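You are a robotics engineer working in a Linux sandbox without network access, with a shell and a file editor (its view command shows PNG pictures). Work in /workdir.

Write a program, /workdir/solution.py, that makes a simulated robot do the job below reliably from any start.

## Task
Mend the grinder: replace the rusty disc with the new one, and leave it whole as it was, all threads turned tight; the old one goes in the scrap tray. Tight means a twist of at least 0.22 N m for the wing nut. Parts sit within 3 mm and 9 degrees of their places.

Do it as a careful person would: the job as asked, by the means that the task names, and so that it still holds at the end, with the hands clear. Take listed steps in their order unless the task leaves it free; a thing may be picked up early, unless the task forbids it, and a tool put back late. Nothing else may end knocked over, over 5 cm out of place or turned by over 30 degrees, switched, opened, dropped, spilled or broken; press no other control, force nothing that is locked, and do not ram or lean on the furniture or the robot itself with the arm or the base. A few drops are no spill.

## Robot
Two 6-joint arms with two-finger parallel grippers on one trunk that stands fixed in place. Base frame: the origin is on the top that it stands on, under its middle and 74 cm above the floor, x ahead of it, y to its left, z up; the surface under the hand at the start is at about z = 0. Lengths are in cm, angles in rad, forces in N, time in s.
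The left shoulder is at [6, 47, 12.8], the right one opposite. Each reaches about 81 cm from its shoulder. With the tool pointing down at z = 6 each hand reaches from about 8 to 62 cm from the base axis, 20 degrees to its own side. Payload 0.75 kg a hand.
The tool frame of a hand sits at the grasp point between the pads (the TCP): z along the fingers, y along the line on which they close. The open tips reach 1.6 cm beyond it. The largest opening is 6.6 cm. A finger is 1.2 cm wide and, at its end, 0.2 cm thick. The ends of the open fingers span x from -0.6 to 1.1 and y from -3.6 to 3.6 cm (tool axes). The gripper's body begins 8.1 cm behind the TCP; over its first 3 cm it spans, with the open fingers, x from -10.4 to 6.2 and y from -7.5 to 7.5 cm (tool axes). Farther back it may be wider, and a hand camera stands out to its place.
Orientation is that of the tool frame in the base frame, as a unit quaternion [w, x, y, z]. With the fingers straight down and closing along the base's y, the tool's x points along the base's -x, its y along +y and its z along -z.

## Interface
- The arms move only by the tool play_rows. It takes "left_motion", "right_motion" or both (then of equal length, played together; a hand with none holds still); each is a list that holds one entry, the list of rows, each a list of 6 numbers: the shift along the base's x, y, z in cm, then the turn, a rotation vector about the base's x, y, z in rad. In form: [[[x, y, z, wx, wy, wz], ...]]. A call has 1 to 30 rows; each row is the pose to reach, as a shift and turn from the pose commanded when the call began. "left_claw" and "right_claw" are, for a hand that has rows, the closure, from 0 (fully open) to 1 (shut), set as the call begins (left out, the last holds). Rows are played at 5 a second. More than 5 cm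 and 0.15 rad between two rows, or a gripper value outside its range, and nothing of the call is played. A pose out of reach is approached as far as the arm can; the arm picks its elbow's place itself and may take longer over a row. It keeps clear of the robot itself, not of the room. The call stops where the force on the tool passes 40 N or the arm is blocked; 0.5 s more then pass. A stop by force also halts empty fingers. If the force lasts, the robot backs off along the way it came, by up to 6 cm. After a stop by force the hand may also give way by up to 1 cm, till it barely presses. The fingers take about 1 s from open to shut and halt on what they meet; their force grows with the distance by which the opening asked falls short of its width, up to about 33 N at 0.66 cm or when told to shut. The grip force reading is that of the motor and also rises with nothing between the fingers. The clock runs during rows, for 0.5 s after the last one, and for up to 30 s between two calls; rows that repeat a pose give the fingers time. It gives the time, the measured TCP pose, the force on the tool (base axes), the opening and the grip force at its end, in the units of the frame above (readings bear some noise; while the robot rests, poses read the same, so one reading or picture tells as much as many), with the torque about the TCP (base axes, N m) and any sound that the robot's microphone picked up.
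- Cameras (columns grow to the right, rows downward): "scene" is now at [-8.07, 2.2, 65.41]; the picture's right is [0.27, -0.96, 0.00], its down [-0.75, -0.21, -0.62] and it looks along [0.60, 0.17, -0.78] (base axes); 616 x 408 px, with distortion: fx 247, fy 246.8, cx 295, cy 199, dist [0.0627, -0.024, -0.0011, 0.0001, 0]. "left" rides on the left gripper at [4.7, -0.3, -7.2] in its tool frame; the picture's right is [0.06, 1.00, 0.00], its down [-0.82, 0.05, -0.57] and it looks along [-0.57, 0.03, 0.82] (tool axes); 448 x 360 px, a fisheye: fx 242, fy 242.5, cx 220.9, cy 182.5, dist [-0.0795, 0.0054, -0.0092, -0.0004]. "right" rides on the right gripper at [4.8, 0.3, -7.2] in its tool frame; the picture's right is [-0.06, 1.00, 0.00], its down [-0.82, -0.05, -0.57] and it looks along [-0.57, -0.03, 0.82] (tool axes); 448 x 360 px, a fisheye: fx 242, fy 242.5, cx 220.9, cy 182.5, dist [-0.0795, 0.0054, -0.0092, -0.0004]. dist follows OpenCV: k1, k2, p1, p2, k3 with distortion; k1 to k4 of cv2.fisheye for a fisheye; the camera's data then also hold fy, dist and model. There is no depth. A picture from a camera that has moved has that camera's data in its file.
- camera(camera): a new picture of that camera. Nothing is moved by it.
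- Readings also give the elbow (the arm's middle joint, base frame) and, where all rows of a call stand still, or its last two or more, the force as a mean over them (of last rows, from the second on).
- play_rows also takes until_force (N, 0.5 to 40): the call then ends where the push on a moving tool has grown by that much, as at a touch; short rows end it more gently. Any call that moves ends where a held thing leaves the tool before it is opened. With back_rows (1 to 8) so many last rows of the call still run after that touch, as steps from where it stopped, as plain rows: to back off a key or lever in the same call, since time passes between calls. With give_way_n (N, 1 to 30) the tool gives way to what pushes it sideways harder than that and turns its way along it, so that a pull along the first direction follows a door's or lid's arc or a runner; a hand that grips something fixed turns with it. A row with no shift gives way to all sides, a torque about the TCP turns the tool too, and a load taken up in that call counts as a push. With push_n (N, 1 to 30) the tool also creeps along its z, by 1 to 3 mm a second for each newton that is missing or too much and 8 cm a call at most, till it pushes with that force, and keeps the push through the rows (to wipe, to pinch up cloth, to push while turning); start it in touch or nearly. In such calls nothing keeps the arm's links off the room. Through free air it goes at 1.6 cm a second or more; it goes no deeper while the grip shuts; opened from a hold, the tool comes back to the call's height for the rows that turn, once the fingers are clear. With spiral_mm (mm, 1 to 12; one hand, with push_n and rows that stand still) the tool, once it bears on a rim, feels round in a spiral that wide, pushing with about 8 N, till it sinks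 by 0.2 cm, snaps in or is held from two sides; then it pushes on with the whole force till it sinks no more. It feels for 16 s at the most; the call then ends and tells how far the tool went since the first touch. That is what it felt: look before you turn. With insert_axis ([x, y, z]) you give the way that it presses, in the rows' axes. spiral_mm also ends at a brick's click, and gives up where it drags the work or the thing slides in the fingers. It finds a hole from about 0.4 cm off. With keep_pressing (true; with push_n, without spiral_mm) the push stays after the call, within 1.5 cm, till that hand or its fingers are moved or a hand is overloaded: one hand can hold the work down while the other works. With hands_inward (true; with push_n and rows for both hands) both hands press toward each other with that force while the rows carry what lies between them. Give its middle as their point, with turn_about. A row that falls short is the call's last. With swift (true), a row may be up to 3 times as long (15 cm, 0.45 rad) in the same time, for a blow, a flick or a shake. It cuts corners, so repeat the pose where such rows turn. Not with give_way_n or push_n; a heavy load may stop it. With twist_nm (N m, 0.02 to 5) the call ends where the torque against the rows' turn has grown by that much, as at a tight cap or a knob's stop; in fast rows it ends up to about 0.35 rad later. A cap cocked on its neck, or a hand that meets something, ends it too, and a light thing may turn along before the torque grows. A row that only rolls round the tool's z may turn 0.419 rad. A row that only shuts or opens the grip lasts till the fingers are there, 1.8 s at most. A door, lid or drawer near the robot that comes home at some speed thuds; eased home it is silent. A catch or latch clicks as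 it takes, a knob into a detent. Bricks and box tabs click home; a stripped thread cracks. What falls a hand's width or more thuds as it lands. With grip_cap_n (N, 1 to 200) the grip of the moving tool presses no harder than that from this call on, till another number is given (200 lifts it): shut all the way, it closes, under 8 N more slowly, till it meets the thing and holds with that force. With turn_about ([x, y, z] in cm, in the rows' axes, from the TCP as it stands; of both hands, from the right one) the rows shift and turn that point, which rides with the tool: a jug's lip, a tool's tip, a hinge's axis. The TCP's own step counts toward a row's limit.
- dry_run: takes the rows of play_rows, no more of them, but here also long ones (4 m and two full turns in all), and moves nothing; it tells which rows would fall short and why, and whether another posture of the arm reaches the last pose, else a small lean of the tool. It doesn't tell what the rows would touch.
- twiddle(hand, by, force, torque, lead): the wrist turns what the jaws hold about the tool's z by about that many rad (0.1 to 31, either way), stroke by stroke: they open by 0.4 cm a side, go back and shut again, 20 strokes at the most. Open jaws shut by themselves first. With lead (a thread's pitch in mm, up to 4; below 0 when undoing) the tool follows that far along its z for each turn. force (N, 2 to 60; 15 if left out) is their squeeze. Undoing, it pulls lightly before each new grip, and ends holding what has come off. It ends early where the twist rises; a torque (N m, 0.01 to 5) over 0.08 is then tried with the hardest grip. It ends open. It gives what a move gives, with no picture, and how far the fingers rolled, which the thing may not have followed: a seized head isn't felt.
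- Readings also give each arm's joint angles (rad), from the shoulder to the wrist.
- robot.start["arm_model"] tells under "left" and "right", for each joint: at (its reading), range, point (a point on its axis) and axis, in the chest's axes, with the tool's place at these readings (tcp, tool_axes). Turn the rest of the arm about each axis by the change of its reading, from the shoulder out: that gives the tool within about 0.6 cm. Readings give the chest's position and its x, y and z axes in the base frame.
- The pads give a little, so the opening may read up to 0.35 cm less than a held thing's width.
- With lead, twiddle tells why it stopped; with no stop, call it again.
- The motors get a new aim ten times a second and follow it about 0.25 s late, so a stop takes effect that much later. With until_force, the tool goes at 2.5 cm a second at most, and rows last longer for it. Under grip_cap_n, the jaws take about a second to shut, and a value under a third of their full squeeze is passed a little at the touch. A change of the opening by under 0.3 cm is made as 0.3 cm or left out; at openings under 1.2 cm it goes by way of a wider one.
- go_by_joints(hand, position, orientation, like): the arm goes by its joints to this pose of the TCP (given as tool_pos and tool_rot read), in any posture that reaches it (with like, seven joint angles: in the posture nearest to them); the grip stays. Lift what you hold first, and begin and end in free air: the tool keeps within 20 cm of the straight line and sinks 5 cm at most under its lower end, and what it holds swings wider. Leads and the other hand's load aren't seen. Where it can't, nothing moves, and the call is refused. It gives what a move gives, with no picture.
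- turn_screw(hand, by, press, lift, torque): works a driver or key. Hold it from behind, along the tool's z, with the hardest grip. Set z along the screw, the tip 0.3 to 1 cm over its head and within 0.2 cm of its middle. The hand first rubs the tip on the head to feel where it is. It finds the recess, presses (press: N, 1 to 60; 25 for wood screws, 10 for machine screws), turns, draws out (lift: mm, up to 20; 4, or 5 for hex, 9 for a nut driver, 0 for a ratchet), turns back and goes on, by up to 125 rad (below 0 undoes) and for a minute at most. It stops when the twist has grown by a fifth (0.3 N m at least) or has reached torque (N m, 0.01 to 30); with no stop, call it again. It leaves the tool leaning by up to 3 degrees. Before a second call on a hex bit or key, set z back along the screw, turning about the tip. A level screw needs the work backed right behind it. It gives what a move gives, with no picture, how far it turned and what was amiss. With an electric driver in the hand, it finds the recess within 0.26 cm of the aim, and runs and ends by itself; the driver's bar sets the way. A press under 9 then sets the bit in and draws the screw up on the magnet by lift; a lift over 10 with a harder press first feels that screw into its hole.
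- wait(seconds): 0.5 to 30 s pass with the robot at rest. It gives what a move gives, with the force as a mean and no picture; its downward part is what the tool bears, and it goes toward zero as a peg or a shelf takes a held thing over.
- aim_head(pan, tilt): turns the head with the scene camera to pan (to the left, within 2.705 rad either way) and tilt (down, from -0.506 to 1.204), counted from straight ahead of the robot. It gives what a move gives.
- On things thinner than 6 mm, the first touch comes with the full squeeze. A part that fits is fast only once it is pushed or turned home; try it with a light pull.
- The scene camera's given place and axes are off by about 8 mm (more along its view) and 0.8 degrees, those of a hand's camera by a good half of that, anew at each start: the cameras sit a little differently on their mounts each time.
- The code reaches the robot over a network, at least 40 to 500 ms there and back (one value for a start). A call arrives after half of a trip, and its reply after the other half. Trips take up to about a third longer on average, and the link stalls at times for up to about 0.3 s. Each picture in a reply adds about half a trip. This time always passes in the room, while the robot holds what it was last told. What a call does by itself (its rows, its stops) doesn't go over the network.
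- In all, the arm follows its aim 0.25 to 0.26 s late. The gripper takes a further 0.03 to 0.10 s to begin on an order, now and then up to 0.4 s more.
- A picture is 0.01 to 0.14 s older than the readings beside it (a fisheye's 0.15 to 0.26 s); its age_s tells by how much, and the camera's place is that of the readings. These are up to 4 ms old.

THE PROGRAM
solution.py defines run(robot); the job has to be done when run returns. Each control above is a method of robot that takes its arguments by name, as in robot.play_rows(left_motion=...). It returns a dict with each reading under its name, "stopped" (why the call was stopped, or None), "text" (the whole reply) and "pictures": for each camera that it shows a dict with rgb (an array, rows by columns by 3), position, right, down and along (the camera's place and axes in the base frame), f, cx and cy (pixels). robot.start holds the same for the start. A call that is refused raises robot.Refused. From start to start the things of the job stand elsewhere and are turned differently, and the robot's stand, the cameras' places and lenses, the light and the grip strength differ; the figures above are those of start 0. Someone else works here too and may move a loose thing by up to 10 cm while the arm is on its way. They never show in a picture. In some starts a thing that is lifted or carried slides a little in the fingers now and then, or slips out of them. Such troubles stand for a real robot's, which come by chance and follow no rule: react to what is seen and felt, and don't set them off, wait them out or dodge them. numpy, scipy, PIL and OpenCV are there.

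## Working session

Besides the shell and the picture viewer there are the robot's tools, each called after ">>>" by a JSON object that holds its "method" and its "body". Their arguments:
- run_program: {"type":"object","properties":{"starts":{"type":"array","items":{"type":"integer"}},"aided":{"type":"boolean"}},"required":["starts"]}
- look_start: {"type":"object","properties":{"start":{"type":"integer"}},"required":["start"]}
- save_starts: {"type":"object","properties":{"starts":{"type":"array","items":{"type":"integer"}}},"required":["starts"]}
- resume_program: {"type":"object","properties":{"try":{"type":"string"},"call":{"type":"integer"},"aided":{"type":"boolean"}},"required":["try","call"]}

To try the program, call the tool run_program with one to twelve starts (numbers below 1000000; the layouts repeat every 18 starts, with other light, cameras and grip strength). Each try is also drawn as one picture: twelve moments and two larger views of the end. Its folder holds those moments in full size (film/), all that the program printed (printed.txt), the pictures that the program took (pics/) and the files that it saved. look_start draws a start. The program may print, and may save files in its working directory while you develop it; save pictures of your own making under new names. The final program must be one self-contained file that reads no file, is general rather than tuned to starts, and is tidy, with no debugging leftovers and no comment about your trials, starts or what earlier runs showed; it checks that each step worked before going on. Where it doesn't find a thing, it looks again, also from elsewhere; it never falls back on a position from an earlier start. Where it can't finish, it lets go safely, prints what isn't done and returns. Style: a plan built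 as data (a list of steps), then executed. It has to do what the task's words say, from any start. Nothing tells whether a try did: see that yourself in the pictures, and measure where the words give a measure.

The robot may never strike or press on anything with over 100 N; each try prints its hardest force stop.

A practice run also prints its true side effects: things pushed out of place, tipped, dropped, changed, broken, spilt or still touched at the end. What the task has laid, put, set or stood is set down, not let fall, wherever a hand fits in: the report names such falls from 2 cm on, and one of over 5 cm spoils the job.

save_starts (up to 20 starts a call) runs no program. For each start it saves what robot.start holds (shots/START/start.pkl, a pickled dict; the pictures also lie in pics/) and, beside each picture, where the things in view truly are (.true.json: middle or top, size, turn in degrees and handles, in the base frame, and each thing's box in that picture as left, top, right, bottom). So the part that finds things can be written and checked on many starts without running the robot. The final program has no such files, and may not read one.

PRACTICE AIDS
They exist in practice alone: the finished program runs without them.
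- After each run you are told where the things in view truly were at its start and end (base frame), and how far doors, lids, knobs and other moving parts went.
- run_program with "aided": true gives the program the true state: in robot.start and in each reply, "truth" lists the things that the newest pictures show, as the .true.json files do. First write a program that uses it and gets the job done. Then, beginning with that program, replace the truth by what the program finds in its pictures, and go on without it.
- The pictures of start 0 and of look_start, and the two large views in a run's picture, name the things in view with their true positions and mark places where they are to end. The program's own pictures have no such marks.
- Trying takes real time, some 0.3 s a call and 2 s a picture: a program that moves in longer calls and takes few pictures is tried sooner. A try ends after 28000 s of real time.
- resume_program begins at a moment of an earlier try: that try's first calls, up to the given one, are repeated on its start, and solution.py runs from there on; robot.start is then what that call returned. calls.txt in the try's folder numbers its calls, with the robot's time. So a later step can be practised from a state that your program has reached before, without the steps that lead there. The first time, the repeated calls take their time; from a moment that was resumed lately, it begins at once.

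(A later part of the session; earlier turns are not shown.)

```bash
cd /workdir && cat src/e_job.py | head -420
```

```text
# ---------------------------------------------------------------- the things of the job

CRUISE = 23                     # height of the TCP at which hand and load clear the grinder
HOVER = 8                       # height over a thing from which the hand looks at it
PITCH, THREAD = 0.1, 0.6
TIGHT = 0.33                    # N m, well over the 0.22 that are asked for, since the reading holds some friction
WRIST = 2.85                    # how far the wrist is wound either way
PECKS = (0, 0), (0, 0), (0.12, 0), (-0.12, 0), (0, 0.12), (0, -0.12)
TUMBLED = spread(1.2, 1.2, 1.0, 0.2, 0.2, 0.15)
HAND = np.array([(x, y, z) for x in np.linspace(-10.4, 6.2, 9) for y in np.linspace(-7.5, 7.5, 9)
                 for z in (-8.1, -11, -14)]
                + [(x * (0.6 + 1.8 * t), y * (2.6 + 3 * t), TIP - 7 * t)
                   for x in (1, -1) for y in (1, -1) for t in np.linspace(0, 1, 5)])


class Thing:
    """Something to be found. A turn by period leaves it the same; patch is its colour, height and area."""

    def __init__(self, name, shape, period, patch, spacing, tilt=0.02, least=GOOD):
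        self.name, self.shape, self.period, self.patch = name, shape, period, patch
        self.spacing, self.least = spacing, least
        self.lie = spread(0.6, 0.6, 0.4, tilt, tilt, 0.15)
        self.place = None


class Part(Thing):
    """A part of the grinder, which meets its shaft or stud at the height entry over its seat.

    The jaws close on its width, their tips so high over its foot and its axis so far ahead in the tool."""

    def __init__(self, name, side, looks, seat, entry, width, tips, ahead, seated=True):
        super().__init__(name, *looks)
        self.side, self.seat, self.entry, self.width, self.seated = side, seat, entry, width, seated
        self.grasp = inv(spin(PI / 2) @ pose((ahead, 0, tips + TIP)) @ DOWN)
        self.threaded = self.shape is NUT
        self.opening = 5.0 if self.threaded else width + 1.8
        self.rest = THREAD if self.threaded else 0.0        # how high over its seat it rests unscrewed
        self.rise = 0.0                                     # how high over its seat it now is on the thread
        self.arm = self.seen = None                         # the arm that holds it, and its pose before that camera
        self.askew = False

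    def hold(self):
        """Its pose in the tool that holds it."""
        return self.arm.camera_mount() @ self.seen

    def carried(self):
        return self.arm.tool() @ self.hold()


def all_parts():
    new = DISC, PI / 2, (STEEL, 1.3, 55), 0.008, 0.12
    rusty = DISC, PI / 2, (RUST, 0.7, 55), 0.008, 0.12, 0.3
    nut = NUT, PI, (STEEL, 1, 1.5), 0.005
    return [Part("new disc", "right", new, up(12.2), 2.9, 2.7, 1.05, 0.3, seated=False),
            Part("rusty disc", "left", rusty, up(12.2), 2.9, 2.7, 1.05, 0.3),
            Part("brass collar", "right", (COLLAR, 0, (BRASS, 1, 4.5), 0.006), up(14.2), 0.9, 2.6, 0.35, 0.3),
            Part("red yoke", "left", (YOKE, PI, (RED, 1, 30), 0.008), up(15.3), 1.9, 2.15, 0.3, 0.3),
            Part("left nut", "left", nut, pose((0, STUD_Y, 16.3)), 0.9, 1.25, 0.33, 0.05),
            Part("right nut", "right", nut, pose((0, -STUD_Y, 16.3)), 0.9, 1.25, 0.33, 0.05)]


def hand(p, yaw):
    return pose(p) @ spin(yaw) @ DOWN


def tool_for(place, hold, yaw, period=0):
    """The tool's pose that has a part at a place, turned about it by whole periods to head nearest to yaw."""
    turn = wrap(yaw - heading(place @ inv(hold)))
    return place @ spin(round(turn / period) * period if period else turn) @ inv(hold)


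def levelled(T, z=None):
    return pose((T[0, 3], T[1, 3], T[2, 3] if z is None else z)) @ spin(heading(T))


def apart(A, B):
    return norm(A[:2, 3] - B[:2, 3])


def matches(A, B, across, along, tilt):
    """Whether two poses agree so well, however they are turned about their z."""
    D = inv(A) @ B
    return norm(D[:2, 3]) < across and abs(D[2, 3]) < along and lean(D) < tilt


class Job:
    """The steps of the plan. Each starts from whatever state it finds, so it can be tried again."""

    def __init__(self, robot):
        self.link, self.belief = Link(robot), Belief()
        self.arms = {side: Arm(self.link, self.belief, side) for side in ("left", "right")}
        self.parts = {part.name: part for part in all_parts()}
        self.tray = Thing("scrap tray", TRAY, PI / 2, (GREEN, 1.2, 225), 0.01)
        self.leaflets = Shape()
        self.out = set(self.arms)
        self.grinder_known = self.grinder_lost = False

    def grinder(self):
        return self.belief.place("grinder")

    def grinder_shape(self):
        seated = [(part.shape, up(part.rise) @ part.seat) for part in self.parts.values() if part.seated]
        return Shape.joined([(FRAME, pose())] + seated)

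    def obstacles(self):
        return Shape.joined([(self.grinder_shape(), self.grinder()), (ROBOT, pose()), (self.leaflets, pose())])

    def seat(self, part, height=0.0):
        return self.grinder() @ up(part.rise + height) @ part.seat

    def side_on(self, arm):
        """The heading at which the hand's camera looks along the yoke from the arm's own side."""
        return heading(self.grinder()) - arm.sign * PI / 2

    def load_of(self, arm):
        return next((part for part in self.parts.values() if part.arm is arm), None)

    # ------------------------------------------------------------ getting about

    def travel(self, arm, goal, within=None):
        """Goes straight where that is clear, else up, across and down."""
        now = arm.tool()
        if apart(now, goal) > 1.5:
            obstacles, top = self.obstacles(), max(now[2, 3], goal[2, 3], HOVER - 1)
            start, end = (up(top - T[2, 3]) @ T for T in (now, goal))
            if top > CRUISE or any(obstacles.clearance(apply(shifted(start, t * gap(start, end)), HAND)) < 3
                                   for t in np.linspace(0.15, 0.85, 8)):
                top = CRUISE
            for T in (now, goal):
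                if T[2, 3] < top - 1:
                    arm.move(arm.within_reach(up(top - T[2, 3]) @ T))
        arm.move(goal, within)

    def park(self, side):
        if side in self.out:
            self.travel(self.arms[side], hand((21, 36 * self.arms[side].sign, 26), 0))
            self.out.discard(side)

    def use(self, side):
        """The arm of that side, with the other one out of its way."""
        self.park("left" if side == "right" else "right")
        self.out.add(side)
        return self.arms[side]

    def withdraw(self):
        for side in self.arms:
            self.park(side)

    def clear_pose(self, arm, poses, margin=0.5):
        """The first of the tool poses that the arm reaches with the hand clear of all obstacles."""
        obstacles = self.obstacles()
        clear = (T for T in poses if obstacles.clearance(apply(T, HAND)) > margin)
        return next((T for T in clear if arm.posture(T) is not None), None)

    # ------------------------------------------------------------ looking

    def scene(self):
        return View(self.link.call("camera", camera="scene")["pictures"]["scene"])

    def grinder_in(self, view, guesses, cov):
        shape = self.grinder_shape()
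        fits = [search(view, shape, inv(view.T) @ T, cov, 0.008) for T in guesses]
        return max(fits, key=Fit.merit, default=Fit(pose(), cov))

    def find_grinder(self):
        """Finds it with the scene camera, by its red yoke or near where it was last seen."""
        self.withdraw()
        around = [pose((x, y, 0)) @ self.grinder() for x in range(-9, 10, 3) for y in range(-9, 10, 3)]
        for pan, tilt in ((0, 1.0), (0.5, 0.9), (-0.5, 0.9), (0, 0.7)):
            self.link.call("aim_head", pan=pan, tilt=tilt)
            view = self.scene()
            by_yoke = [T @ spin(turn) for T in patches(view, RED, 16, 30) for turn in (0, PI)]
            fit = self.grinder_in(view, around if self.grinder_known else by_yoke, spread(1, 1, 0.8, 0.015, 0.015, 0.1))
            if fit.is_good():
                self.belief.expect("grinder", levelled(view.T @ fit.T, 0), spread(1.3, 1.3, 0.1, 0.002, 0.002, 0.03))
                self.grinder_known, self.grinder_lost, self.leaflets = True, False, Shape()
                self.leaflets = leaflets(self.overview())
                return
        raise Trouble("the grinder is nowhere to be seen")

    def calibrate(self, side):
        """Learns how the arm and its camera truly stand from three views of the grinder."""
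        arm, good = self.use(side), 0
        arm.grip(FULL_OPENING)
        for x, y, z, yaw in ((-3.8, 3, 25, 0), (-0.8, 7, 24, -1.4), (-1.8, 6, 22.5, 0.6)):
            arm.move(arm.within_reach(self.grinder() @ hand((x, y * arm.sign, z), yaw * arm.sign)))
            view = arm.look()
            good += arm.check_mount(view) & arm.sight(view, "grinder", self.grinder_shape(), 0.012)
        if good < 2:
            self.grinder_lost = True
            raise Trouble(f"the {side} hand's camera does not make out the grinder")

    def check_grinder(self, arm, view):
        if not arm.sight(view, "grinder", self.grinder_shape(), 0.012):
            self.belief.unsettle(1.0)
            if not arm.sight(view, "grinder", self.grinder_shape(), 0.012):
                self.grinder_lost = True
                raise Trouble("the grinder is not where it was")

    def overview(self):
        """A picture of the table from the scene camera, put right by the grinder in it."""
        view = self.scene()
        fit = self.grinder_in(view, [self.grinder()], spread(1.2, 1.2, 1, 0.012, 0.012, 0.015))
        if fit.is_good():
            view.T = pose(self.grinder()[:3, 3] - (view.T @ fit.T)[:3, 3]) @ view.T
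        view.hiding.append((self.obstacles(), inv(view.T)))
        return view

    def look(self, arm):
        """A picture from the hand, which also tells how its load now lies in the jaws."""
        view, part = arm.look(), self.load_of(arm)
        if part is None:
            return view
        if arm.reading("opening") < EMPTY:
            raise Trouble(f"the {part.name} has slipped from the jaws")
        fit = search(view, part.shape, part.seen, spread(0.12, 0.12, 0.12, 0.03, 0.03, 0.08), part.spacing)
        if not fit.is_good(part.least + 0.12):
            wide = search(view, part.shape, part.seen, spread(0.4, 0.4, 0.7, 0.15, 0.15, 0.25), part.spacing, 12000, 8)
            fit = wide if wide.score > fit.score + 0.03 else fit
        if fit.is_good(part.least):
            part.seen = fit.T
        part.askew = not (fit.is_good(part.least) and matches(part.grasp, part.hold(), 0.6, 0.45, 0.15))
        view.hiding.append((part.shape, part.seen))
        return view

    def best_fit(self, view, thing, place, cov):
        """The thing's pose in a picture near a place, however it is turned there."""
        tries = 8000 if cov is TUMBLED else 1500
        return max((search(view, thing.shape, inv(view.T) @ place @ spin(turn), cov, thing.spacing, tries, 2)
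                    for turn in np.arange(0, thing.period or 0.1, 0.3)), key=Fit.merit)

    def spots(self, view, thing):
        """The patches of a thing's colour in a picture, nearest first to where it was."""
        others = [part.place for part in self.parts.values()
                  if part is not thing and part.place is not None and part.threaded]
        found = [T for T in patches(view, *thing.patch) if all(apart(T, other) > 2 for other in others)]
        return sorted(found, key=lambda T: apart(T, self.grinder() if thing.place is None else thing.place))[:3]

    def leads(self, thing, arms):
        """Places where a loose thing may be: where it was, then patches of its colour in ever more views."""
        if thing.place is not None:
            yield thing.place
            self.withdraw()
        yield from self.spots(self.overview(), thing)
        for arm in arms:
            for x, y in ((18, 20), (34, 16), (30, 32)):
                self.travel(self.use(arm.side), hand((x, y * arm.sign, CRUISE), 0))
                view = self.look(arm)
                view.hiding.append((self.obstacles(), inv(view.T)))
                yield from self.spots(view, thing)

    def make_out(self, arm, thing, place):
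        """Looks at a place from where the hand is; a thing found there becomes the belief's thing."""
        view = self.look(arm)
        near = [T for T in self.spots(view, thing) if apart(T, place) < 12]
        for guess, lie in [(T, thing.lie) for T in [place] + near] + [(T, TUMBLED) for T in [place] + near[:1]]:
            fit = self.best_fit(view, thing, guess, lie)
            if fit.is_good(thing.least):
                found = view.T @ fit.T
                self.belief.expect("thing", found if lie is TUMBLED else levelled(found, guess[2, 3]), lie)
                if arm.sight(view, "thing", thing.shape, thing.spacing, thing.least):
                    thing.place = self.belief.place("thing")
                    return True
        return False

    def find(self, thing, arms):
        """Brings the first of the arms that can get there over a loose thing; gives that arm."""
        for place in self.leads(thing, arms):
            poses = [hand(place[:3, 3] + [0, 0, HOVER + extra], yaw) for extra in (0, 5, 13) for yaw in (0, 1, -1, 2, -2)]
            for arm in arms:
                goal = self.clear_pose(arm, poses)
                if goal is not None:
                    self.travel(self.use(arm.side), goal)
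                    if self.make_out(arm, thing, place):
                        return arm
                    break
        raise Trouble(f"the {thing.name} is nowhere to be seen")

    # ------------------------------------------------------------ taking

    def fetch(self, part):
        """Has the part well in a hand, from its seat or from wherever it lies; gives the arm."""
        if part.arm and part.askew:
            self.lay_aside(part.name)
        if part.arm is None:
            if not part.seated:
                self.pick_up(part)
            elif part.threaded:
                self.unscrew(part)
            else:
                self.take(self.reach_for(part, self.side_on(self.arms[part.side])), part, self.seat(part))
        return self.use(part.arm.side)

    def reach_for(self, part, yaw):
        """Brings the open jaws round a part on the grinder."""
        arm = self.use(part.side)

        def goal(height):
            return tool_for(self.seat(part, height), part.grasp, yaw, part.period)
        arm.grip(part.opening)
        self.belief.unsettle(0.15)
        self.travel(arm, goal(3))
        view = arm.look()
        self.check_grinder(arm, view)
        if part.threaded:
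            self.check_wings(part, view)
        arm.move(goal(1.2), 0.15, 1)
        self.check_grinder(arm, arm.look())
        arm.move(goal(0), 0.12, 0.5)
        return arm

    def check_wings(self, part, view):
        """Notes how a nut stands on its stud, or that it is not there."""
        fit = self.best_fit(view, part, self.seat(part), spread(0.08, 0.08, 0.2, 0.02, 0.02, 0.15))
        if not fit.is_good():
            part.seated, part.rise = False, 0.0
            part.place = self.seat(part, part.rest)
            raise Trouble(f"the {part.name} is not on its stud")
        part.seat = part.seat @ spin(heading(inv(self.seat(part)) @ view.T @ fit.T))

    def pinch(self, arm, part):
        if abs(arm.grip(0) - part.width) > 0.45:
            raise Trouble(f"the jaws did not close on the {part.name}")

    def take(self, arm, part, place):
        """Shuts the jaws on a part at a place and lifts it straight up."""
        self.pinch(arm, part)
        hold = inv(arm.tool()) @ place
        hold[1, 3] = 0
        part.arm, part.seen, part.askew = arm, inv(arm.camera_mount()) @ hold, False
        part.seated, part.rise, part.place = False, 0.0, None
        if arm.glide(up(part.entry + 1.2) @ arm.tool(), 0.4, free=False, until_force=18)["stopped"]:
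            raise Trouble(f"the {part.name} did not come up")

    def pick_up(self, part):
        arm = self.find(part, sorted(self.arms.values(), key=lambda arm: arm.side != part.side))
        turns = np.arange(-PI, PI, part.period or PI / 4)
        grasps = [tool_for(part.place, part.grasp, yaw, part.period) for yaw in turns]
        grasps.sort(key=lambda T: abs(heading(T)))
        grasp = self.clear_pose(arm, grasps)
        grasp = self.clear_pose(arm, grasps, -1.5) if grasp is None else grasp
        if grasp is None:
            raise Trouble(f"the hand cannot get at the {part.name}")

        def goal(height):
            return tool_for(self.belief.place("thing") @ up(height), part.grasp, heading(grasp), part.period)
        arm.grip(part.opening)
        self.travel(arm, goal(3))
        for height, within in ((1.2, 0.15), (0, 0.1)):
            if not arm.sight(arm.look(), "thing", part.shape, part.spacing, part.least):
                raise Trouble(f"the {part.name} is no longer where it was")
            arm.move(goal(height), within, 0.6)
        self.take(arm, part, self.belief.place("thing"))

    def regrip(self, arm, part, back):
        """Opens the jaws round a nut, winds the wrist back well over the yoke, and comes down to the nut again."""
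        def goal(height):
            return tool_for(self.seat(part, height), part.grasp, heading(arm.tool()))
        arm.grip(part.opening)
        arm.move(goal(max(0.5 - part.rise, 0)), 0.25, 0.5)
        if arm.roll(back, twist_nm=0.25):
            raise Trouble(f"the open jaws met something by the {part.name}")
        arm.move(goal(0), 0.14, 0.5, (0.7, 0.7, 1, 3, 3, 0))

    def unscrew(self, part):
        arm = self.reach_for(part, heading(self.grinder()) - PI / 2)
        if arm.wound() + PI > WRIST:
            self.regrip(arm, part, -PI)
        for _ in range(24):
            self.pinch(arm, part)
            if arm.roll(PI, twist_nm=0.55):
                raise Trouble(f"the {part.name} does not turn")
            part.rise = min(part.rise + PITCH / 2, THREAD)
            if part.rise > THREAD - 0.01 and arm.comes_free():
                self.take(arm, part, arm.tool() @ part.grasp @ spin(-0.35))
                return
            self.regrip(arm, part, -PI)
        raise Trouble(f"the {part.name} does not come off")

    # ------------------------------------------------------------ putting down

    def free_spot(self, arm, part):
        """The bare spot nearest to the grinder where the hand can set the part down and take it up again."""
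        room = room_on_table(self.overview())
        for other in self.parts.values():
            if other.place is not None:
                room = np.minimum(room, np.linalg.norm(GRID - other.place[:2, 3], axis=2) - 2)
        if part.shape is YOKE:
            room = cv2.erode(room, np.ones((round(13 / CELL), 1), np.uint8))
        points, room = GRID[::4, ::4].reshape(-1, 2), room[::4, ::4].ravel() - 3 * (part.shape is DISC)
        away, obstacles = points - self.grinder()[:2, 3], self.obstacles()
        cost = np.linalg.norm(away, axis=1) - 4 * np.minimum(room, 5)
        for k in np.argsort(cost):
            if room[k] > 2.5 and away[k, 1] * arm.sign > 0 and points[k, 0] > 8 and away[k, 0] < 14:
                poses = [hand((*points[k], 2), yaw) for yaw in (0, 0.5, -0.5)]
                if all(obstacles.clearance(apply(T, HAND)) > 1 and arm.posture(T) is not None for T in poses):
                    return pose((*points[k], 0))
        raise Trouble(f"there is no room to lay the {part.name} down")

    def let_go(self, part):
        """Takes the weight off the hand, opens the jaws and draws up; gives a picture from there."""
        arm, part.place = part.arm, part.carried()
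        arm.bear(0)
        arm.grip(part.opening)
        part.arm = None
        arm.move(up(3.5) @ arm.tool(), speed=1)
        return arm.look()

    def set_down(self, part, spot):
        arm = part.arm
        poses = [hand(spot[:3, 3] + [0, 0, 2], yaw) for yaw in (0, 1, -1, 2, -2)]
        facing = self.clear_pose(arm, poses)

        def goal(height):
            return tool_for(up(height) @ spot, part.hold(), 0 if facing is None else heading(facing))
        self.travel(arm, goal(2))
        self.look(arm)
        if not arm.glide(goal(-1.5), 0.25, free=False, until_force=5)["stopped"]:
```

```bash
cd /workdir && sed -n 420,620p src/e_job.py
```

```text
        if not arm.glide(goal(-1.5), 0.25, free=False, until_force=5)["stopped"]:
            raise Trouble(f"the {part.name} did not meet the level it was to rest on")
        view = self.let_go(part)
        fit = search(view, part.shape, inv(view.T) @ part.place, part.lie, part.spacing)
        part.place = levelled(view.T @ fit.T if fit.is_good(part.least) else part.place, spot[2, 3])
        if not (fit.is_good(part.least) and matches(part.place, view.T @ fit.T, 0.3, 0.8, 0.12)):
            raise Trouble(f"the {part.name} does not lie as it was put")

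    def lay_aside(self, name):
        part = self.parts[name]
        self.set_down(part, self.free_spot(part.arm or self.fetch(part), part))

    def scrap(self, name):
        part = self.parts[name]
        self.find(self.tray, [part.arm or self.fetch(part)])
        self.set_down(part, levelled(self.tray.place, 0.4))

    def check_scrap(self, name):
        """Makes sure that the part lies in the tray: from afar, and from near if that leaves a doubt."""
        part, arm = self.parts[name], self.arms[self.parts[name].side]
        if part.arm is None:
            self.withdraw()
            view = self.overview()
            if any(apart(A, B) < 2.5 for A in patches(view, *part.patch) for B in patches(view, *self.tray.patch)):
                return
            self.find(self.tray, [arm])
            self.find(part, [arm])
        if part.arm or apart(part.place, self.tray.place) > 3:
            self.scrap(name)
            raise Trouble(f"the {part.name} had to be put in the tray again")

    # ------------------------------------------------------------ putting back

    def bring_over(self, part, yaw, period):
        """Lines the part up over its shaft or stud and eases it on, with a new aim whenever it catches."""
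        arm = part.arm
        weights = (1, 1, 0.2, 2.5, 2.5, STUD_Y if part.shape is YOKE else 1)

        def goal(height, aside=(0, 0)):
            return pose((*aside, 0)) @ tool_for(self.seat(part, height), part.hold(), yaw, period)

        def line_up(height, within, aside=(0, 0)):
            self.check_grinder(arm, self.look(arm))
            if part.askew:
                raise Trouble(f"the {part.name} has shifted in the jaws")
            arm.move(goal(part.entry + height, aside), speed=0.5)
            arm.move(goal(part.entry + height, aside), within, 0.5, weights)

        def sinks_to(height, aside):
            if arm.glide(goal(height, aside), 0.2, free=False)["stopped"]:
                raise Trouble(f"the {part.name} was stopped on its way down: {self.link.last['stopped']}")
            return (inv(self.seat(part)) @ part.carried())[2, 3] < max(height + 0.55, part.rest + 0.35)
        self.belief.unsettle(0.15)
        self.travel(arm, goal(part.entry + 2.5))
        line_up(1.0, 0.2)
        for aside in PECKS:
            line_up(0.4, 0.06, aside)
            heights = *np.arange(part.entry - 0.9, part.rest - 0.2, -1), part.rest - 0.5
            if all(sinks_to(height, aside) for height in heights):
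                self.check_grinder(arm, self.look(arm))
                if matches(self.seat(part, part.rest), part.carried(), 0.25, 0.27, 0.09):
                    return
            arm.glide(up(self.seat(part, part.entry + 1)[2, 3] - part.carried()[2, 3]) @ arm.tool(), 0.4, free=False)
            self.belief.unsettle(0.1)
        raise Trouble(f"the {part.name} does not go down on to its seat")

    def sits_right(self, part, view):
        """Whether the picture shows the part on its seat."""
        others = [(other.shape, up(other.rise) @ other.seat) for other in self.parts.values()
                  if other.seated and other is not part]
        view.hiding.append((Shape.joined([(FRAME, pose())] + others), inv(view.T) @ self.grinder() @ up(-0.15)))
        seat = inv(view.T) @ self.seat(part)
        fit = search(view, part.shape, seat, spread(0.2, 0.2, 0.4, 0.05, 0.05, 0.08), part.spacing)
        return fit.is_good() and matches(seat, fit.T, 0.25, 0.3, 0.08)

    def fit(self, name):
        part = self.parts[name]
        arm = self.fetch(part)
        self.bring_over(part, self.side_on(arm), part.period)
        view = self.let_go(part)
        view.hiding.append((part.shape, inv(view.T) @ part.place))
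        self.check_grinder(arm, view)
        view.hiding.pop()
        if not self.sits_right(part, view):
            raise Trouble(f"the {part.name} does not sit right")
        part.seated, part.place = True, None

    def start_thread(self, part):
        """Sets the nut on its stud with the wrist wound up, gives it nearly a turn and tries it with a pull."""
        arm = self.fetch(part)
        facing_ahead = arm.posture(tool_for(self.seat(part, 2), part.hold(), 0))
        if facing_ahead is None:
            raise Trouble(f"the {arm.side} hand cannot reach the stud of the {part.name}")
        self.bring_over(part, WRIST - arm.sign * facing_ahead[5], 0)
        arm.bear(0.25)
        arm.roll(-WRIST - arm.wound(), twist_nm=0.2)
        if arm.reading("opening") < EMPTY or arm.comes_free():
            raise Trouble(f"the {part.name} did not take the thread")
        part.arm, part.seated, part.rise = None, True, THREAD - PITCH
        self.regrip(arm, part, PI)
        return arm

    def tighten(self, arm, part):
        """Turns a snug nut on in small steps; gives the twist that the last two of them reached."""
        twists = [0.0, 0.0]
        while min(twists[-2:]) < TIGHT and arm.wound() > -WRIST:
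            arm.roll(-0.05)
            if abs(arm.reading("opening") - part.width) > 0.45:
                raise Trouble(f"the jaws slipped off the {part.name}")
            twists.append(arm.reading("ft_torque")[2])
        return min(twists[-2:])

    def screw_on(self, name):
        part, twist = self.parts[name], 0.0
        arm = self.reach_for(part, heading(self.grinder()) + PI / 2) if part.seated else self.start_thread(part)
        for _ in range(24):
            self.pinch(arm, part)
            if twist > 0.15 or arm.roll(-WRIST - arm.wound(), twist_nm=0.15):
                twist = self.tighten(arm, part)
                if twist >= TIGHT:
                    break
            part.rise = max(part.rise - PITCH / 2, 0)
            self.regrip(arm, part, PI)
        else:
            raise Trouble(f"the {part.name} does not come tight")
        part.rise = 0.0
        arm.grip(part.opening)
        arm.move(up(3.5) @ arm.tool(), speed=1)
        view = arm.look()
        self.check_grinder(arm, view)
        self.check_wings(part, view)
        if not self.sits_right(part, view):
            self.unscrew(part)
            raise Trouble(f"the {part.name} was tight but not down on the yoke")
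        print(f"The {part.name} is tight at {twist:.2f} N m.")

    # ------------------------------------------------------------ after a mishap

    def recover(self):
        """Notes what has left the hand, frees the jaws of what is not to be held, and draws the hand up."""
        for side in sorted(self.out):
            arm, part = self.arms[side], self.load_of(self.arms[side])
            if part and arm.grip(0) < EMPTY:
                below, seat = levelled(part.carried(), 0), self.seat(part, part.rest)
                part.arm, part.place = None, seat if apart(below, seat) < 3 else below
            if not self.load_of(arm):
                arm.grip(5)
            if arm.tool()[2, 3] < CRUISE - 1:
                arm.move(arm.within_reach(up(min(4, CRUISE - arm.tool()[2, 3])) @ arm.tool()), speed=0.6)
        if self.grinder_lost:
            self.find_grinder()

    def empty_hands(self):
        self.grinder_lost = False
        self.recover()
        for part in self.parts.values():
            if part.arm:
                self.lay_aside(part.name)


PLAN = [("find_grinder",), ("calibrate", "left"), ("calibrate", "right"),
        ("lay_aside", "right nut"), ("lay_aside", "left nut"), ("lay_aside", "red yoke"), ("lay_aside", "brass collar"),
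        ("scrap", "rusty disc"),
        ("fit", "new disc"), ("fit", "brass collar"), ("fit", "red yoke"),
        ("screw_on", "left nut"), ("screw_on", "right nut"),
        ("check_scrap", "rusty disc"), ("withdraw",)]
GIVING_UP = [("empty_hands",), ("withdraw",)]
ATTEMPTS = 8


def carry_out(job, step):
    action, *arguments = step
    for attempt in range(ATTEMPTS):
        try:
            if attempt:
                job.recover()
            getattr(job, action)(*arguments)
            return True
        except (Trouble, np.linalg.LinAlgError) as trouble:
            print(f"{' '.join(step)}: {trouble}")
    return False


def run(robot):
    job = Job(robot)
    for done, step in enumerate(PLAN):
        if not carry_out(job, step):
            for last_step in GIVING_UP:
                carry_out(job, last_step)
            print("Not done:", "; ".join(" ".join(rest) for rest in PLAN[done:]))
            return
    print("The grinder is mended.")
```

```bash
cd /workdir && cat src/a_geometry.py src/b_shapes.py src/b2_parts.py src/c2_table.py
```

```text
import math
import re

import cv2
import numpy as np
from scipy.spatial.transform import Rotation

PI = math.pi


# ---------------------------------------------------------------- rigid motions (cm, rad)

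def rot(vector):
    return Rotation.from_rotvec(vector).as_matrix()


def rotvec(R):
    return Rotation.from_matrix(R).as_rotvec()


def pose(p=(0, 0, 0), R=np.eye(3)):
    T = np.eye(4)
    T[:3, :3], T[:3, 3] = R, p
    return T


def spin(angle):
    return pose(R=rot([0, 0, angle]))


def up(height):
    return pose((0, 0, height))


def inv(T):
    return pose(-T[:3, :3].T @ T[:3, 3], T[:3, :3].T)


def apply(T, points):
    return np.asarray(points, float) @ T[:3, :3].T + T[:3, 3]


def unit(v):
    return v / (np.linalg.norm(v, axis=-1, keepdims=True) + 1e-12)


def orthonormal(axes):
    u, _, v = np.linalg.svd(np.array(axes, float).T)
    return u @ v


def moved(T, step):
    """T shifted and turned by a 6-vector along its own axes."""
    return T @ pose(step[:3], rot(step[3:]))


def step_between(A, B):
    D = inv(A) @ B
    return np.r_[D[:3, 3], rotvec(D[:3, :3])]


def gap(A, B):
    """Shift and turn from A to B along the base's axes."""
    return np.r_[B[:3, 3] - A[:3, 3], rotvec(B[:3, :3] @ A[:3, :3].T)]


def shifted(T, step):
    return pose(T[:3, 3] + step[:3], rot(step[3:]) @ T[:3, :3])


def carry(T):
    """Takes a small step along a frame's axes to the same step along its parent's axes."""
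    R, (x, y, z) = T[:3, :3], T[:3, 3]
    return np.block([[R, np.array([[0, -z, y], [z, 0, -x], [-y, x, 0]]) @ R], [np.zeros((3, 3)), R]])


def spread(*sigmas):
    return np.diag(np.square(sigmas))


def heading(T):
    return math.atan2(-T[0, 1], T[1, 1])


def lean(T):
    return math.acos(np.clip(T[2, 2], -1, 1))


def wrap(angle, period=2 * PI):
    return (angle + period / 2) % period - period / 2


def norm(v):
    return float(np.linalg.norm(v))


DOWN = pose(R=np.diag([-1.0, 1.0, -1.0]))


# ---------------------------------------------------------------- shapes of the parts

def ring(radius, z, sides=24, y=0.0, phase=0.0):
    a = np.arange(sides) * 2 * PI / sides + phase
    return np.c_[radius * np.cos(a), y + radius * np.sin(a), np.full(sides, float(z))]


def rod(radius, z0, z1, sides=24, y=0.0, top=None, phase=0.0):
    return ring(radius, z0, sides, y, phase), ring(top or radius, z1, sides, y, phase)


def level_rod(radius, x0, x1, z, top=None):
    return tuple(p[:, [2, 0, 1]] for p in rod(radius, x0, x1, 32, z, top))


def block(x0, x1, y0, y1, z0, z1):
    return tuple(np.array([[x0, y0, z], [x1, y0, z], [x1, y1, z], [x0, y1, z]], float) for z in (z0, z1))


class Shape:
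    """A body made of convex prisms, with lines marked on its faces; covers only hide things."""

    def __init__(self, solids=(), marks=(), covers=()):
        self.solids, self.marks, self.covers = list(solids), list(marks), list(covers)
        self.hulls, ends, faces = [], [], []
        for k, (a, b) in enumerate(self.solids + self.covers):
            a1, b1 = np.roll(a, -1, 0), np.roll(b, -1, 0)
            corners = np.vstack([a, b])
            middle = corners.mean(0)
            sides = unit(np.cross(b1 - a, b - a1))
            sides *= np.sign(np.sum(sides * (a - middle), 1))[:, None]
            cap = unit(np.cross(a, a1).sum(0))
            cap *= np.sign(cap @ (a.mean(0) - middle))
            normals = np.vstack([sides, cap, -cap])
            reach = np.linalg.norm(corners - middle, axis=1).max()
            self.hulls.append((normals, (corners @ normals.T).max(0), middle, reach))
            if k < len(self.solids):
                caps = np.tile(cap, (len(a), 1))
                ends += [np.stack(e, 1) for e in ((a, a1), (b, b1), (a1, b1))]
                faces += [np.stack([sides, f], 1) for f in (caps, -caps, np.roll(sides, -1, 0))]
        creases = [np.sum(f[:, 0] * f[:, 1], 1) < 0.75 for f in faces]
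        for line, normal in self.marks:
            count = len(line) if len(line) > 2 else 1
            ends.append(np.stack([line, np.roll(line, -1, 0)], 1)[:count])
            faces.append(np.tile(np.asarray(normal, float), (count, 2, 1)))
            creases.append(np.ones(count, bool))
        if ends:
            self.ends, self.faces, self.creases = map(np.concatenate, (ends, faces, creases))

    @staticmethod
    def joined(members, hiding=()):
        def at(prisms, T):
            return [(apply(T, a), apply(T, b)) for a, b in prisms]
        return Shape([p for s, T in members for p in at(s.solids, T)],
                     [(apply(T, line), T[:3, :3] @ n) for s, T in members for line, n in s.marks],
                     [p for s, T in members for p in at(s.covers, T)]
                     + [p for s, T in hiding for p in at(s.solids + s.covers, T)])

    def hides(self, eye, points, margin=-0.02):
        hidden = np.zeros(len(points), bool)
        sight = eye - points
        for normals, offsets, middle, reach in self.hulls:
            t = np.clip(np.sum((middle - points) * sight, 1) / np.sum(sight * sight, 1), 0, 1)
            near = np.linalg.norm(points + sight * t[:, None] - middle, axis=1) < reach + 2 * abs(margin)
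            k = np.flatnonzero(near & ~hidden)
            if len(k):
                rate = sight[k] @ normals.T
                rate[np.abs(rate) < 1e-9] = 1e-9
                t = (offsets + margin - points[k] @ normals.T) / rate
                enter, leave = np.where(rate < 0, t, 0).max(1), np.where(rate > 0, t, 1).min(1)
                hidden[k[np.maximum(enter, 0) < np.minimum(leave, 1)]] = True
        return hidden

    def clearance(self, points):
        """About how far the nearest of the points stays outside."""
        return min((points @ normals.T - offsets).max(1).min() for normals, offsets, _, _ in self.hulls)

    def outline(self, eye, spacing):
        """Evenly spaced points and tangents on the edges that show from eye."""
        sight = eye - self.ends.mean(1)
        facing = np.einsum("eij,ej->ei", self.faces, sight) > 0
        shown = (facing[:, 0] != facing[:, 1]) | (facing[:, 0] & self.creases)
        start, run, sight = self.ends[shown, 0], np.diff(self.ends[shown], axis=1)[:, 0], sight[shown]
        length = np.linalg.norm(np.cross(run, sight), axis=1) / np.sum(sight * sight, 1) / spacing
        total = np.cumsum(length)
        at = np.arange(0.5, length.sum())
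        k = np.searchsorted(total, at)
        points = start[k] + run[k] * (1 - (total[k] - at) / length[k])[:, None]
        clear = ~self.hides(eye, points)
        return points[clear], unit(run[k])[clear]


def fingers(opening):
    """The two fingers in the tool frame; their free edges are the marks."""
    marks, covers = [], []
    for side in (1, -1):
        def at(*points):
            return np.array([[x, side * (opening / 2 + y), z] for x, y, z in points])
        for line in (((0.62, 0, TIP), (0.03, 0, TIP)),
                     ((0.857, 0.271, 1.4), (1.543, 1.747, -2.0)),
                     ((-0.240, 0.023, 1.4), (-1.549, 0.388, -2.2))):
            marks.append((at(*line), (0, 0, -1)))
        tip = at((0.78, 0.03, TIP), (0.78, 0.15, TIP), (-0.13, 0.15, TIP), (-0.13, 0.03, TIP))
        root = at((2.15, 0.7, -5.4), (2.15, 3.15, -5.4), (-2.65, 3.15, -5.4), (-2.65, 0.78, -5.4))
        covers.append((tip, root))
        covers.append(tuple(at((2.3, 1.0, z), (2.3, 6, z), (0, 6, z), (0, 1.0, z)) for z in (-3.3, -6)))
    return Shape(marks=marks), Shape(covers=covers)
TIP = 1.6                       # the fingertips lie this far beyond the TCP
STUD_Y, STUD_TOP = 6.2, 17.2    # in the grinder's frame: z up its shaft, y along the yoke, x to the hopper
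SHAFT_TOP = 15.1
UPWARD = (0, 0, 1)


def square(half, z):
    return ring(half * math.sqrt(2), z, 4, phase=PI / 4)


def post(y):
    return [rod(0.75, 11.62, 15.3, 16, y), rod(0.3, 15.3, 16.95, 12, y), rod(0.3, 16.95, STUD_TOP, 12, y, 0.19)]


def rib(angle):
    return tuple(apply(spin(angle), face) for face in block(1.3, 3.82, -0.11, 0.11, 0.52, 0.8))


def wing(side):
    profile = np.array([(0.6, 0.1), (1.25, 0.41), (1.78, 1.26), (1.63, 1.9), (1.33, 2.02), (0.9, 1.8), (0.6, 0.87)])
    return tuple(np.c_[np.full(len(profile), x), profile * [side, 1]] for x in (-0.18, 0.18))


FRAME = Shape([block(-6.96, 6.91, -7.96, 7.96, 0, 3.07), rod(2.36, 3.07, 11.36), rod(4.17, 11.36, 12.2, 32),
               block(-0.87, 0.87, -7.05, 7.05, 10.75, 11.62), *post(STUD_Y), *post(-STUD_Y),
               (square(0.51, 12.2), square(0.51, 14.85)), (square(0.51, 14.85), square(0.35, SHAFT_TOP)),
               level_rod(1.18, -8.68, 0, 6.95), block(-9.33, -8.68, -2.3, 2.3, 3.85, 9.64),
               block(-15.4, -14.47, -1.68, 1.68, 7.24, 7.79),
               level_rod(1.27, 2.1, 7.4, 7.59, 4.06), level_rod(4.06, 7.4, 9.75, 7.59, 4.17)])
DISC = Shape([rod(4.18, 0, 0.52, 32), rod(1.34, 0.52, 2.02), *(rib(k * PI / 4) for k in (1, 3, 5, 7))],
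             [(square(0.523, 2.02), UPWARD)])
COLLAR = Shape([rod(1.36, 0, 0.98)], [(ring(0.738, 0.98), UPWARD)])
YOKE = Shape([block(-1.085, 1.085, -7.4, 7.4, 0, 1.0), rod(0.985, 1.0, 1.77), rod(1.045, 2.09, 2.94)],
             [(ring(0.36, 1.0, 12, y), UPWARD) for y in (STUD_Y, -STUD_Y)])
NUT = Shape([rod(0.7, 0, 0.92, 16), wing(1), wing(-1)], [(ring(0.32, 0.92, 12), UPWARD)])
TRAY = Shape(marks=[(np.vstack([apply(spin(k * PI / 2), ring(1.5, 2.2, 12)[:4] + [6, 6, 0]) for k in range(4)]), UPWARD)])
ROBOT = Shape([rod(6, 0, 12, 12), rod(3.5, 12, 45, 12),
               *(tuple(face + [6, 0, 0] for face in rod(11, 0, 22, 12, y)) for y in (47, -47))])


# ---------------------------------------------------------------- colours on the table

CELL = 0.25
GRID = np.stack(np.meshgrid(np.arange(-4, 60, CELL), np.arange(-46, 46, CELL), indexing="ij"), -1)

# Lower and upper bounds of log(red / green), log(blue / green) and log(brightness), less those of the table.
STEEL = (-0.55, 0.17, -0.75), (-0.1, 0.8, 2)
BRASS = (-0.4, -3, -1.2), (0.35, -0.2, 2)
RED = (0.27, 0.0, -1.5), (3, 0.5, 0.3)
RUST = (0.09, -0.1, -1.4), (0.45, 0.35, -0.2)
GREEN = (-3, -0.3, -2), (-0.5, 0.35, 1)
WHITE = (-0.6, 0.12, 0.1), (-0.05, 0.9, 3)


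def overhead(view, height):
    """The picture's colours on a level plane, cell by cell, against the table's; NaN where it is hidden."""
    level = np.log(cv2.GaussianBlur(view.rgb.astype(np.float32), (0, 0), 0.6) + 4)
    tints = np.stack([level[..., 0] - level[..., 1], level[..., 2] - level[..., 1], level.mean(2)], -1)
    wooden = view.valid & (tints[..., 0] > 0.1) & (tints[..., 1] < -0.12) & (tints[..., 2] > 3.8)
    tints -= np.median(tints[wooden if wooden.any() else view.valid], 0)
    X = apply(inv(view.T) @ up(height), np.pad(GRID, ((0, 0), (0, 0), (0, 1))))
    cells = cv2.remap(tints, view.project(X).astype(np.float32), None, cv2.INTER_LINEAR)
    cells[~view.shows(X.reshape(-1, 3)).reshape(X.shape[:2])] = np.nan
    return cells


def blobs(view, colour, height):
    """The cells of each patch of a colour."""
    cells = overhead(view, height)
    mask = np.all((cells > colour[0]) & (cells < colour[1]), -1)
    count, labels = cv2.connectedComponents(cv2.dilate(mask.astype(np.uint8), disk(11)))
    return [GRID[mask & (labels == k)] for k in range(1, count)]


def patches(view, colour, height, area):
    """Poses on the table under the patches of a colour that cover about so many square cm, y along each."""
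    found = []
    for points in blobs(view, colour, height):
        if 0.3 < len(points) * CELL ** 2 / area < 3:
            x, y = np.linalg.eigh(np.cov(points.T))[1][:, 1]
            found.append(pose((*points.mean(0), 0)) @ spin(math.atan2(-x, y)))
    return found


def leaflets(view):
    """Large white patches, as cards that stand on their near edge and lean back."""
    cards = []
    for points in blobs(view, WHITE, 0):
        if len(points) * CELL ** 2 > 75:
            foot = np.pad(cv2.convexHull(points.astype(np.float32))[:, 0], ((0, 0), (0, 1))).astype(float)
            cards.append((foot, foot + [8, 0, 27]))
    return Shape(cards)


def room_on_table(view):
    """For each cell, the distance to the nearest one that is not seen to be bare table."""
    cells = overhead(view, 0)
    seen = np.isfinite(cells[..., 0])
    red, blue, light = np.moveaxis(np.nan_to_num(cells), 2, 0)

    def near(values, reach):
        return cv2.GaussianBlur(values, (0, 0), reach / CELL)
    bare = seen & (np.abs(near(red, 0.6)) < 0.09) & (np.abs(near(blue, 0.6)) < 0.11) & (near(light, 0.6) > -0.8)
    bare &= near(red - 0.2 * light, 1.3) > -0.07
    return cv2.distanceTransform(np.pad(bare, 1).astype(np.uint8), cv2.DIST_L2, 5)[1:-1, 1:-1] * CELL
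```

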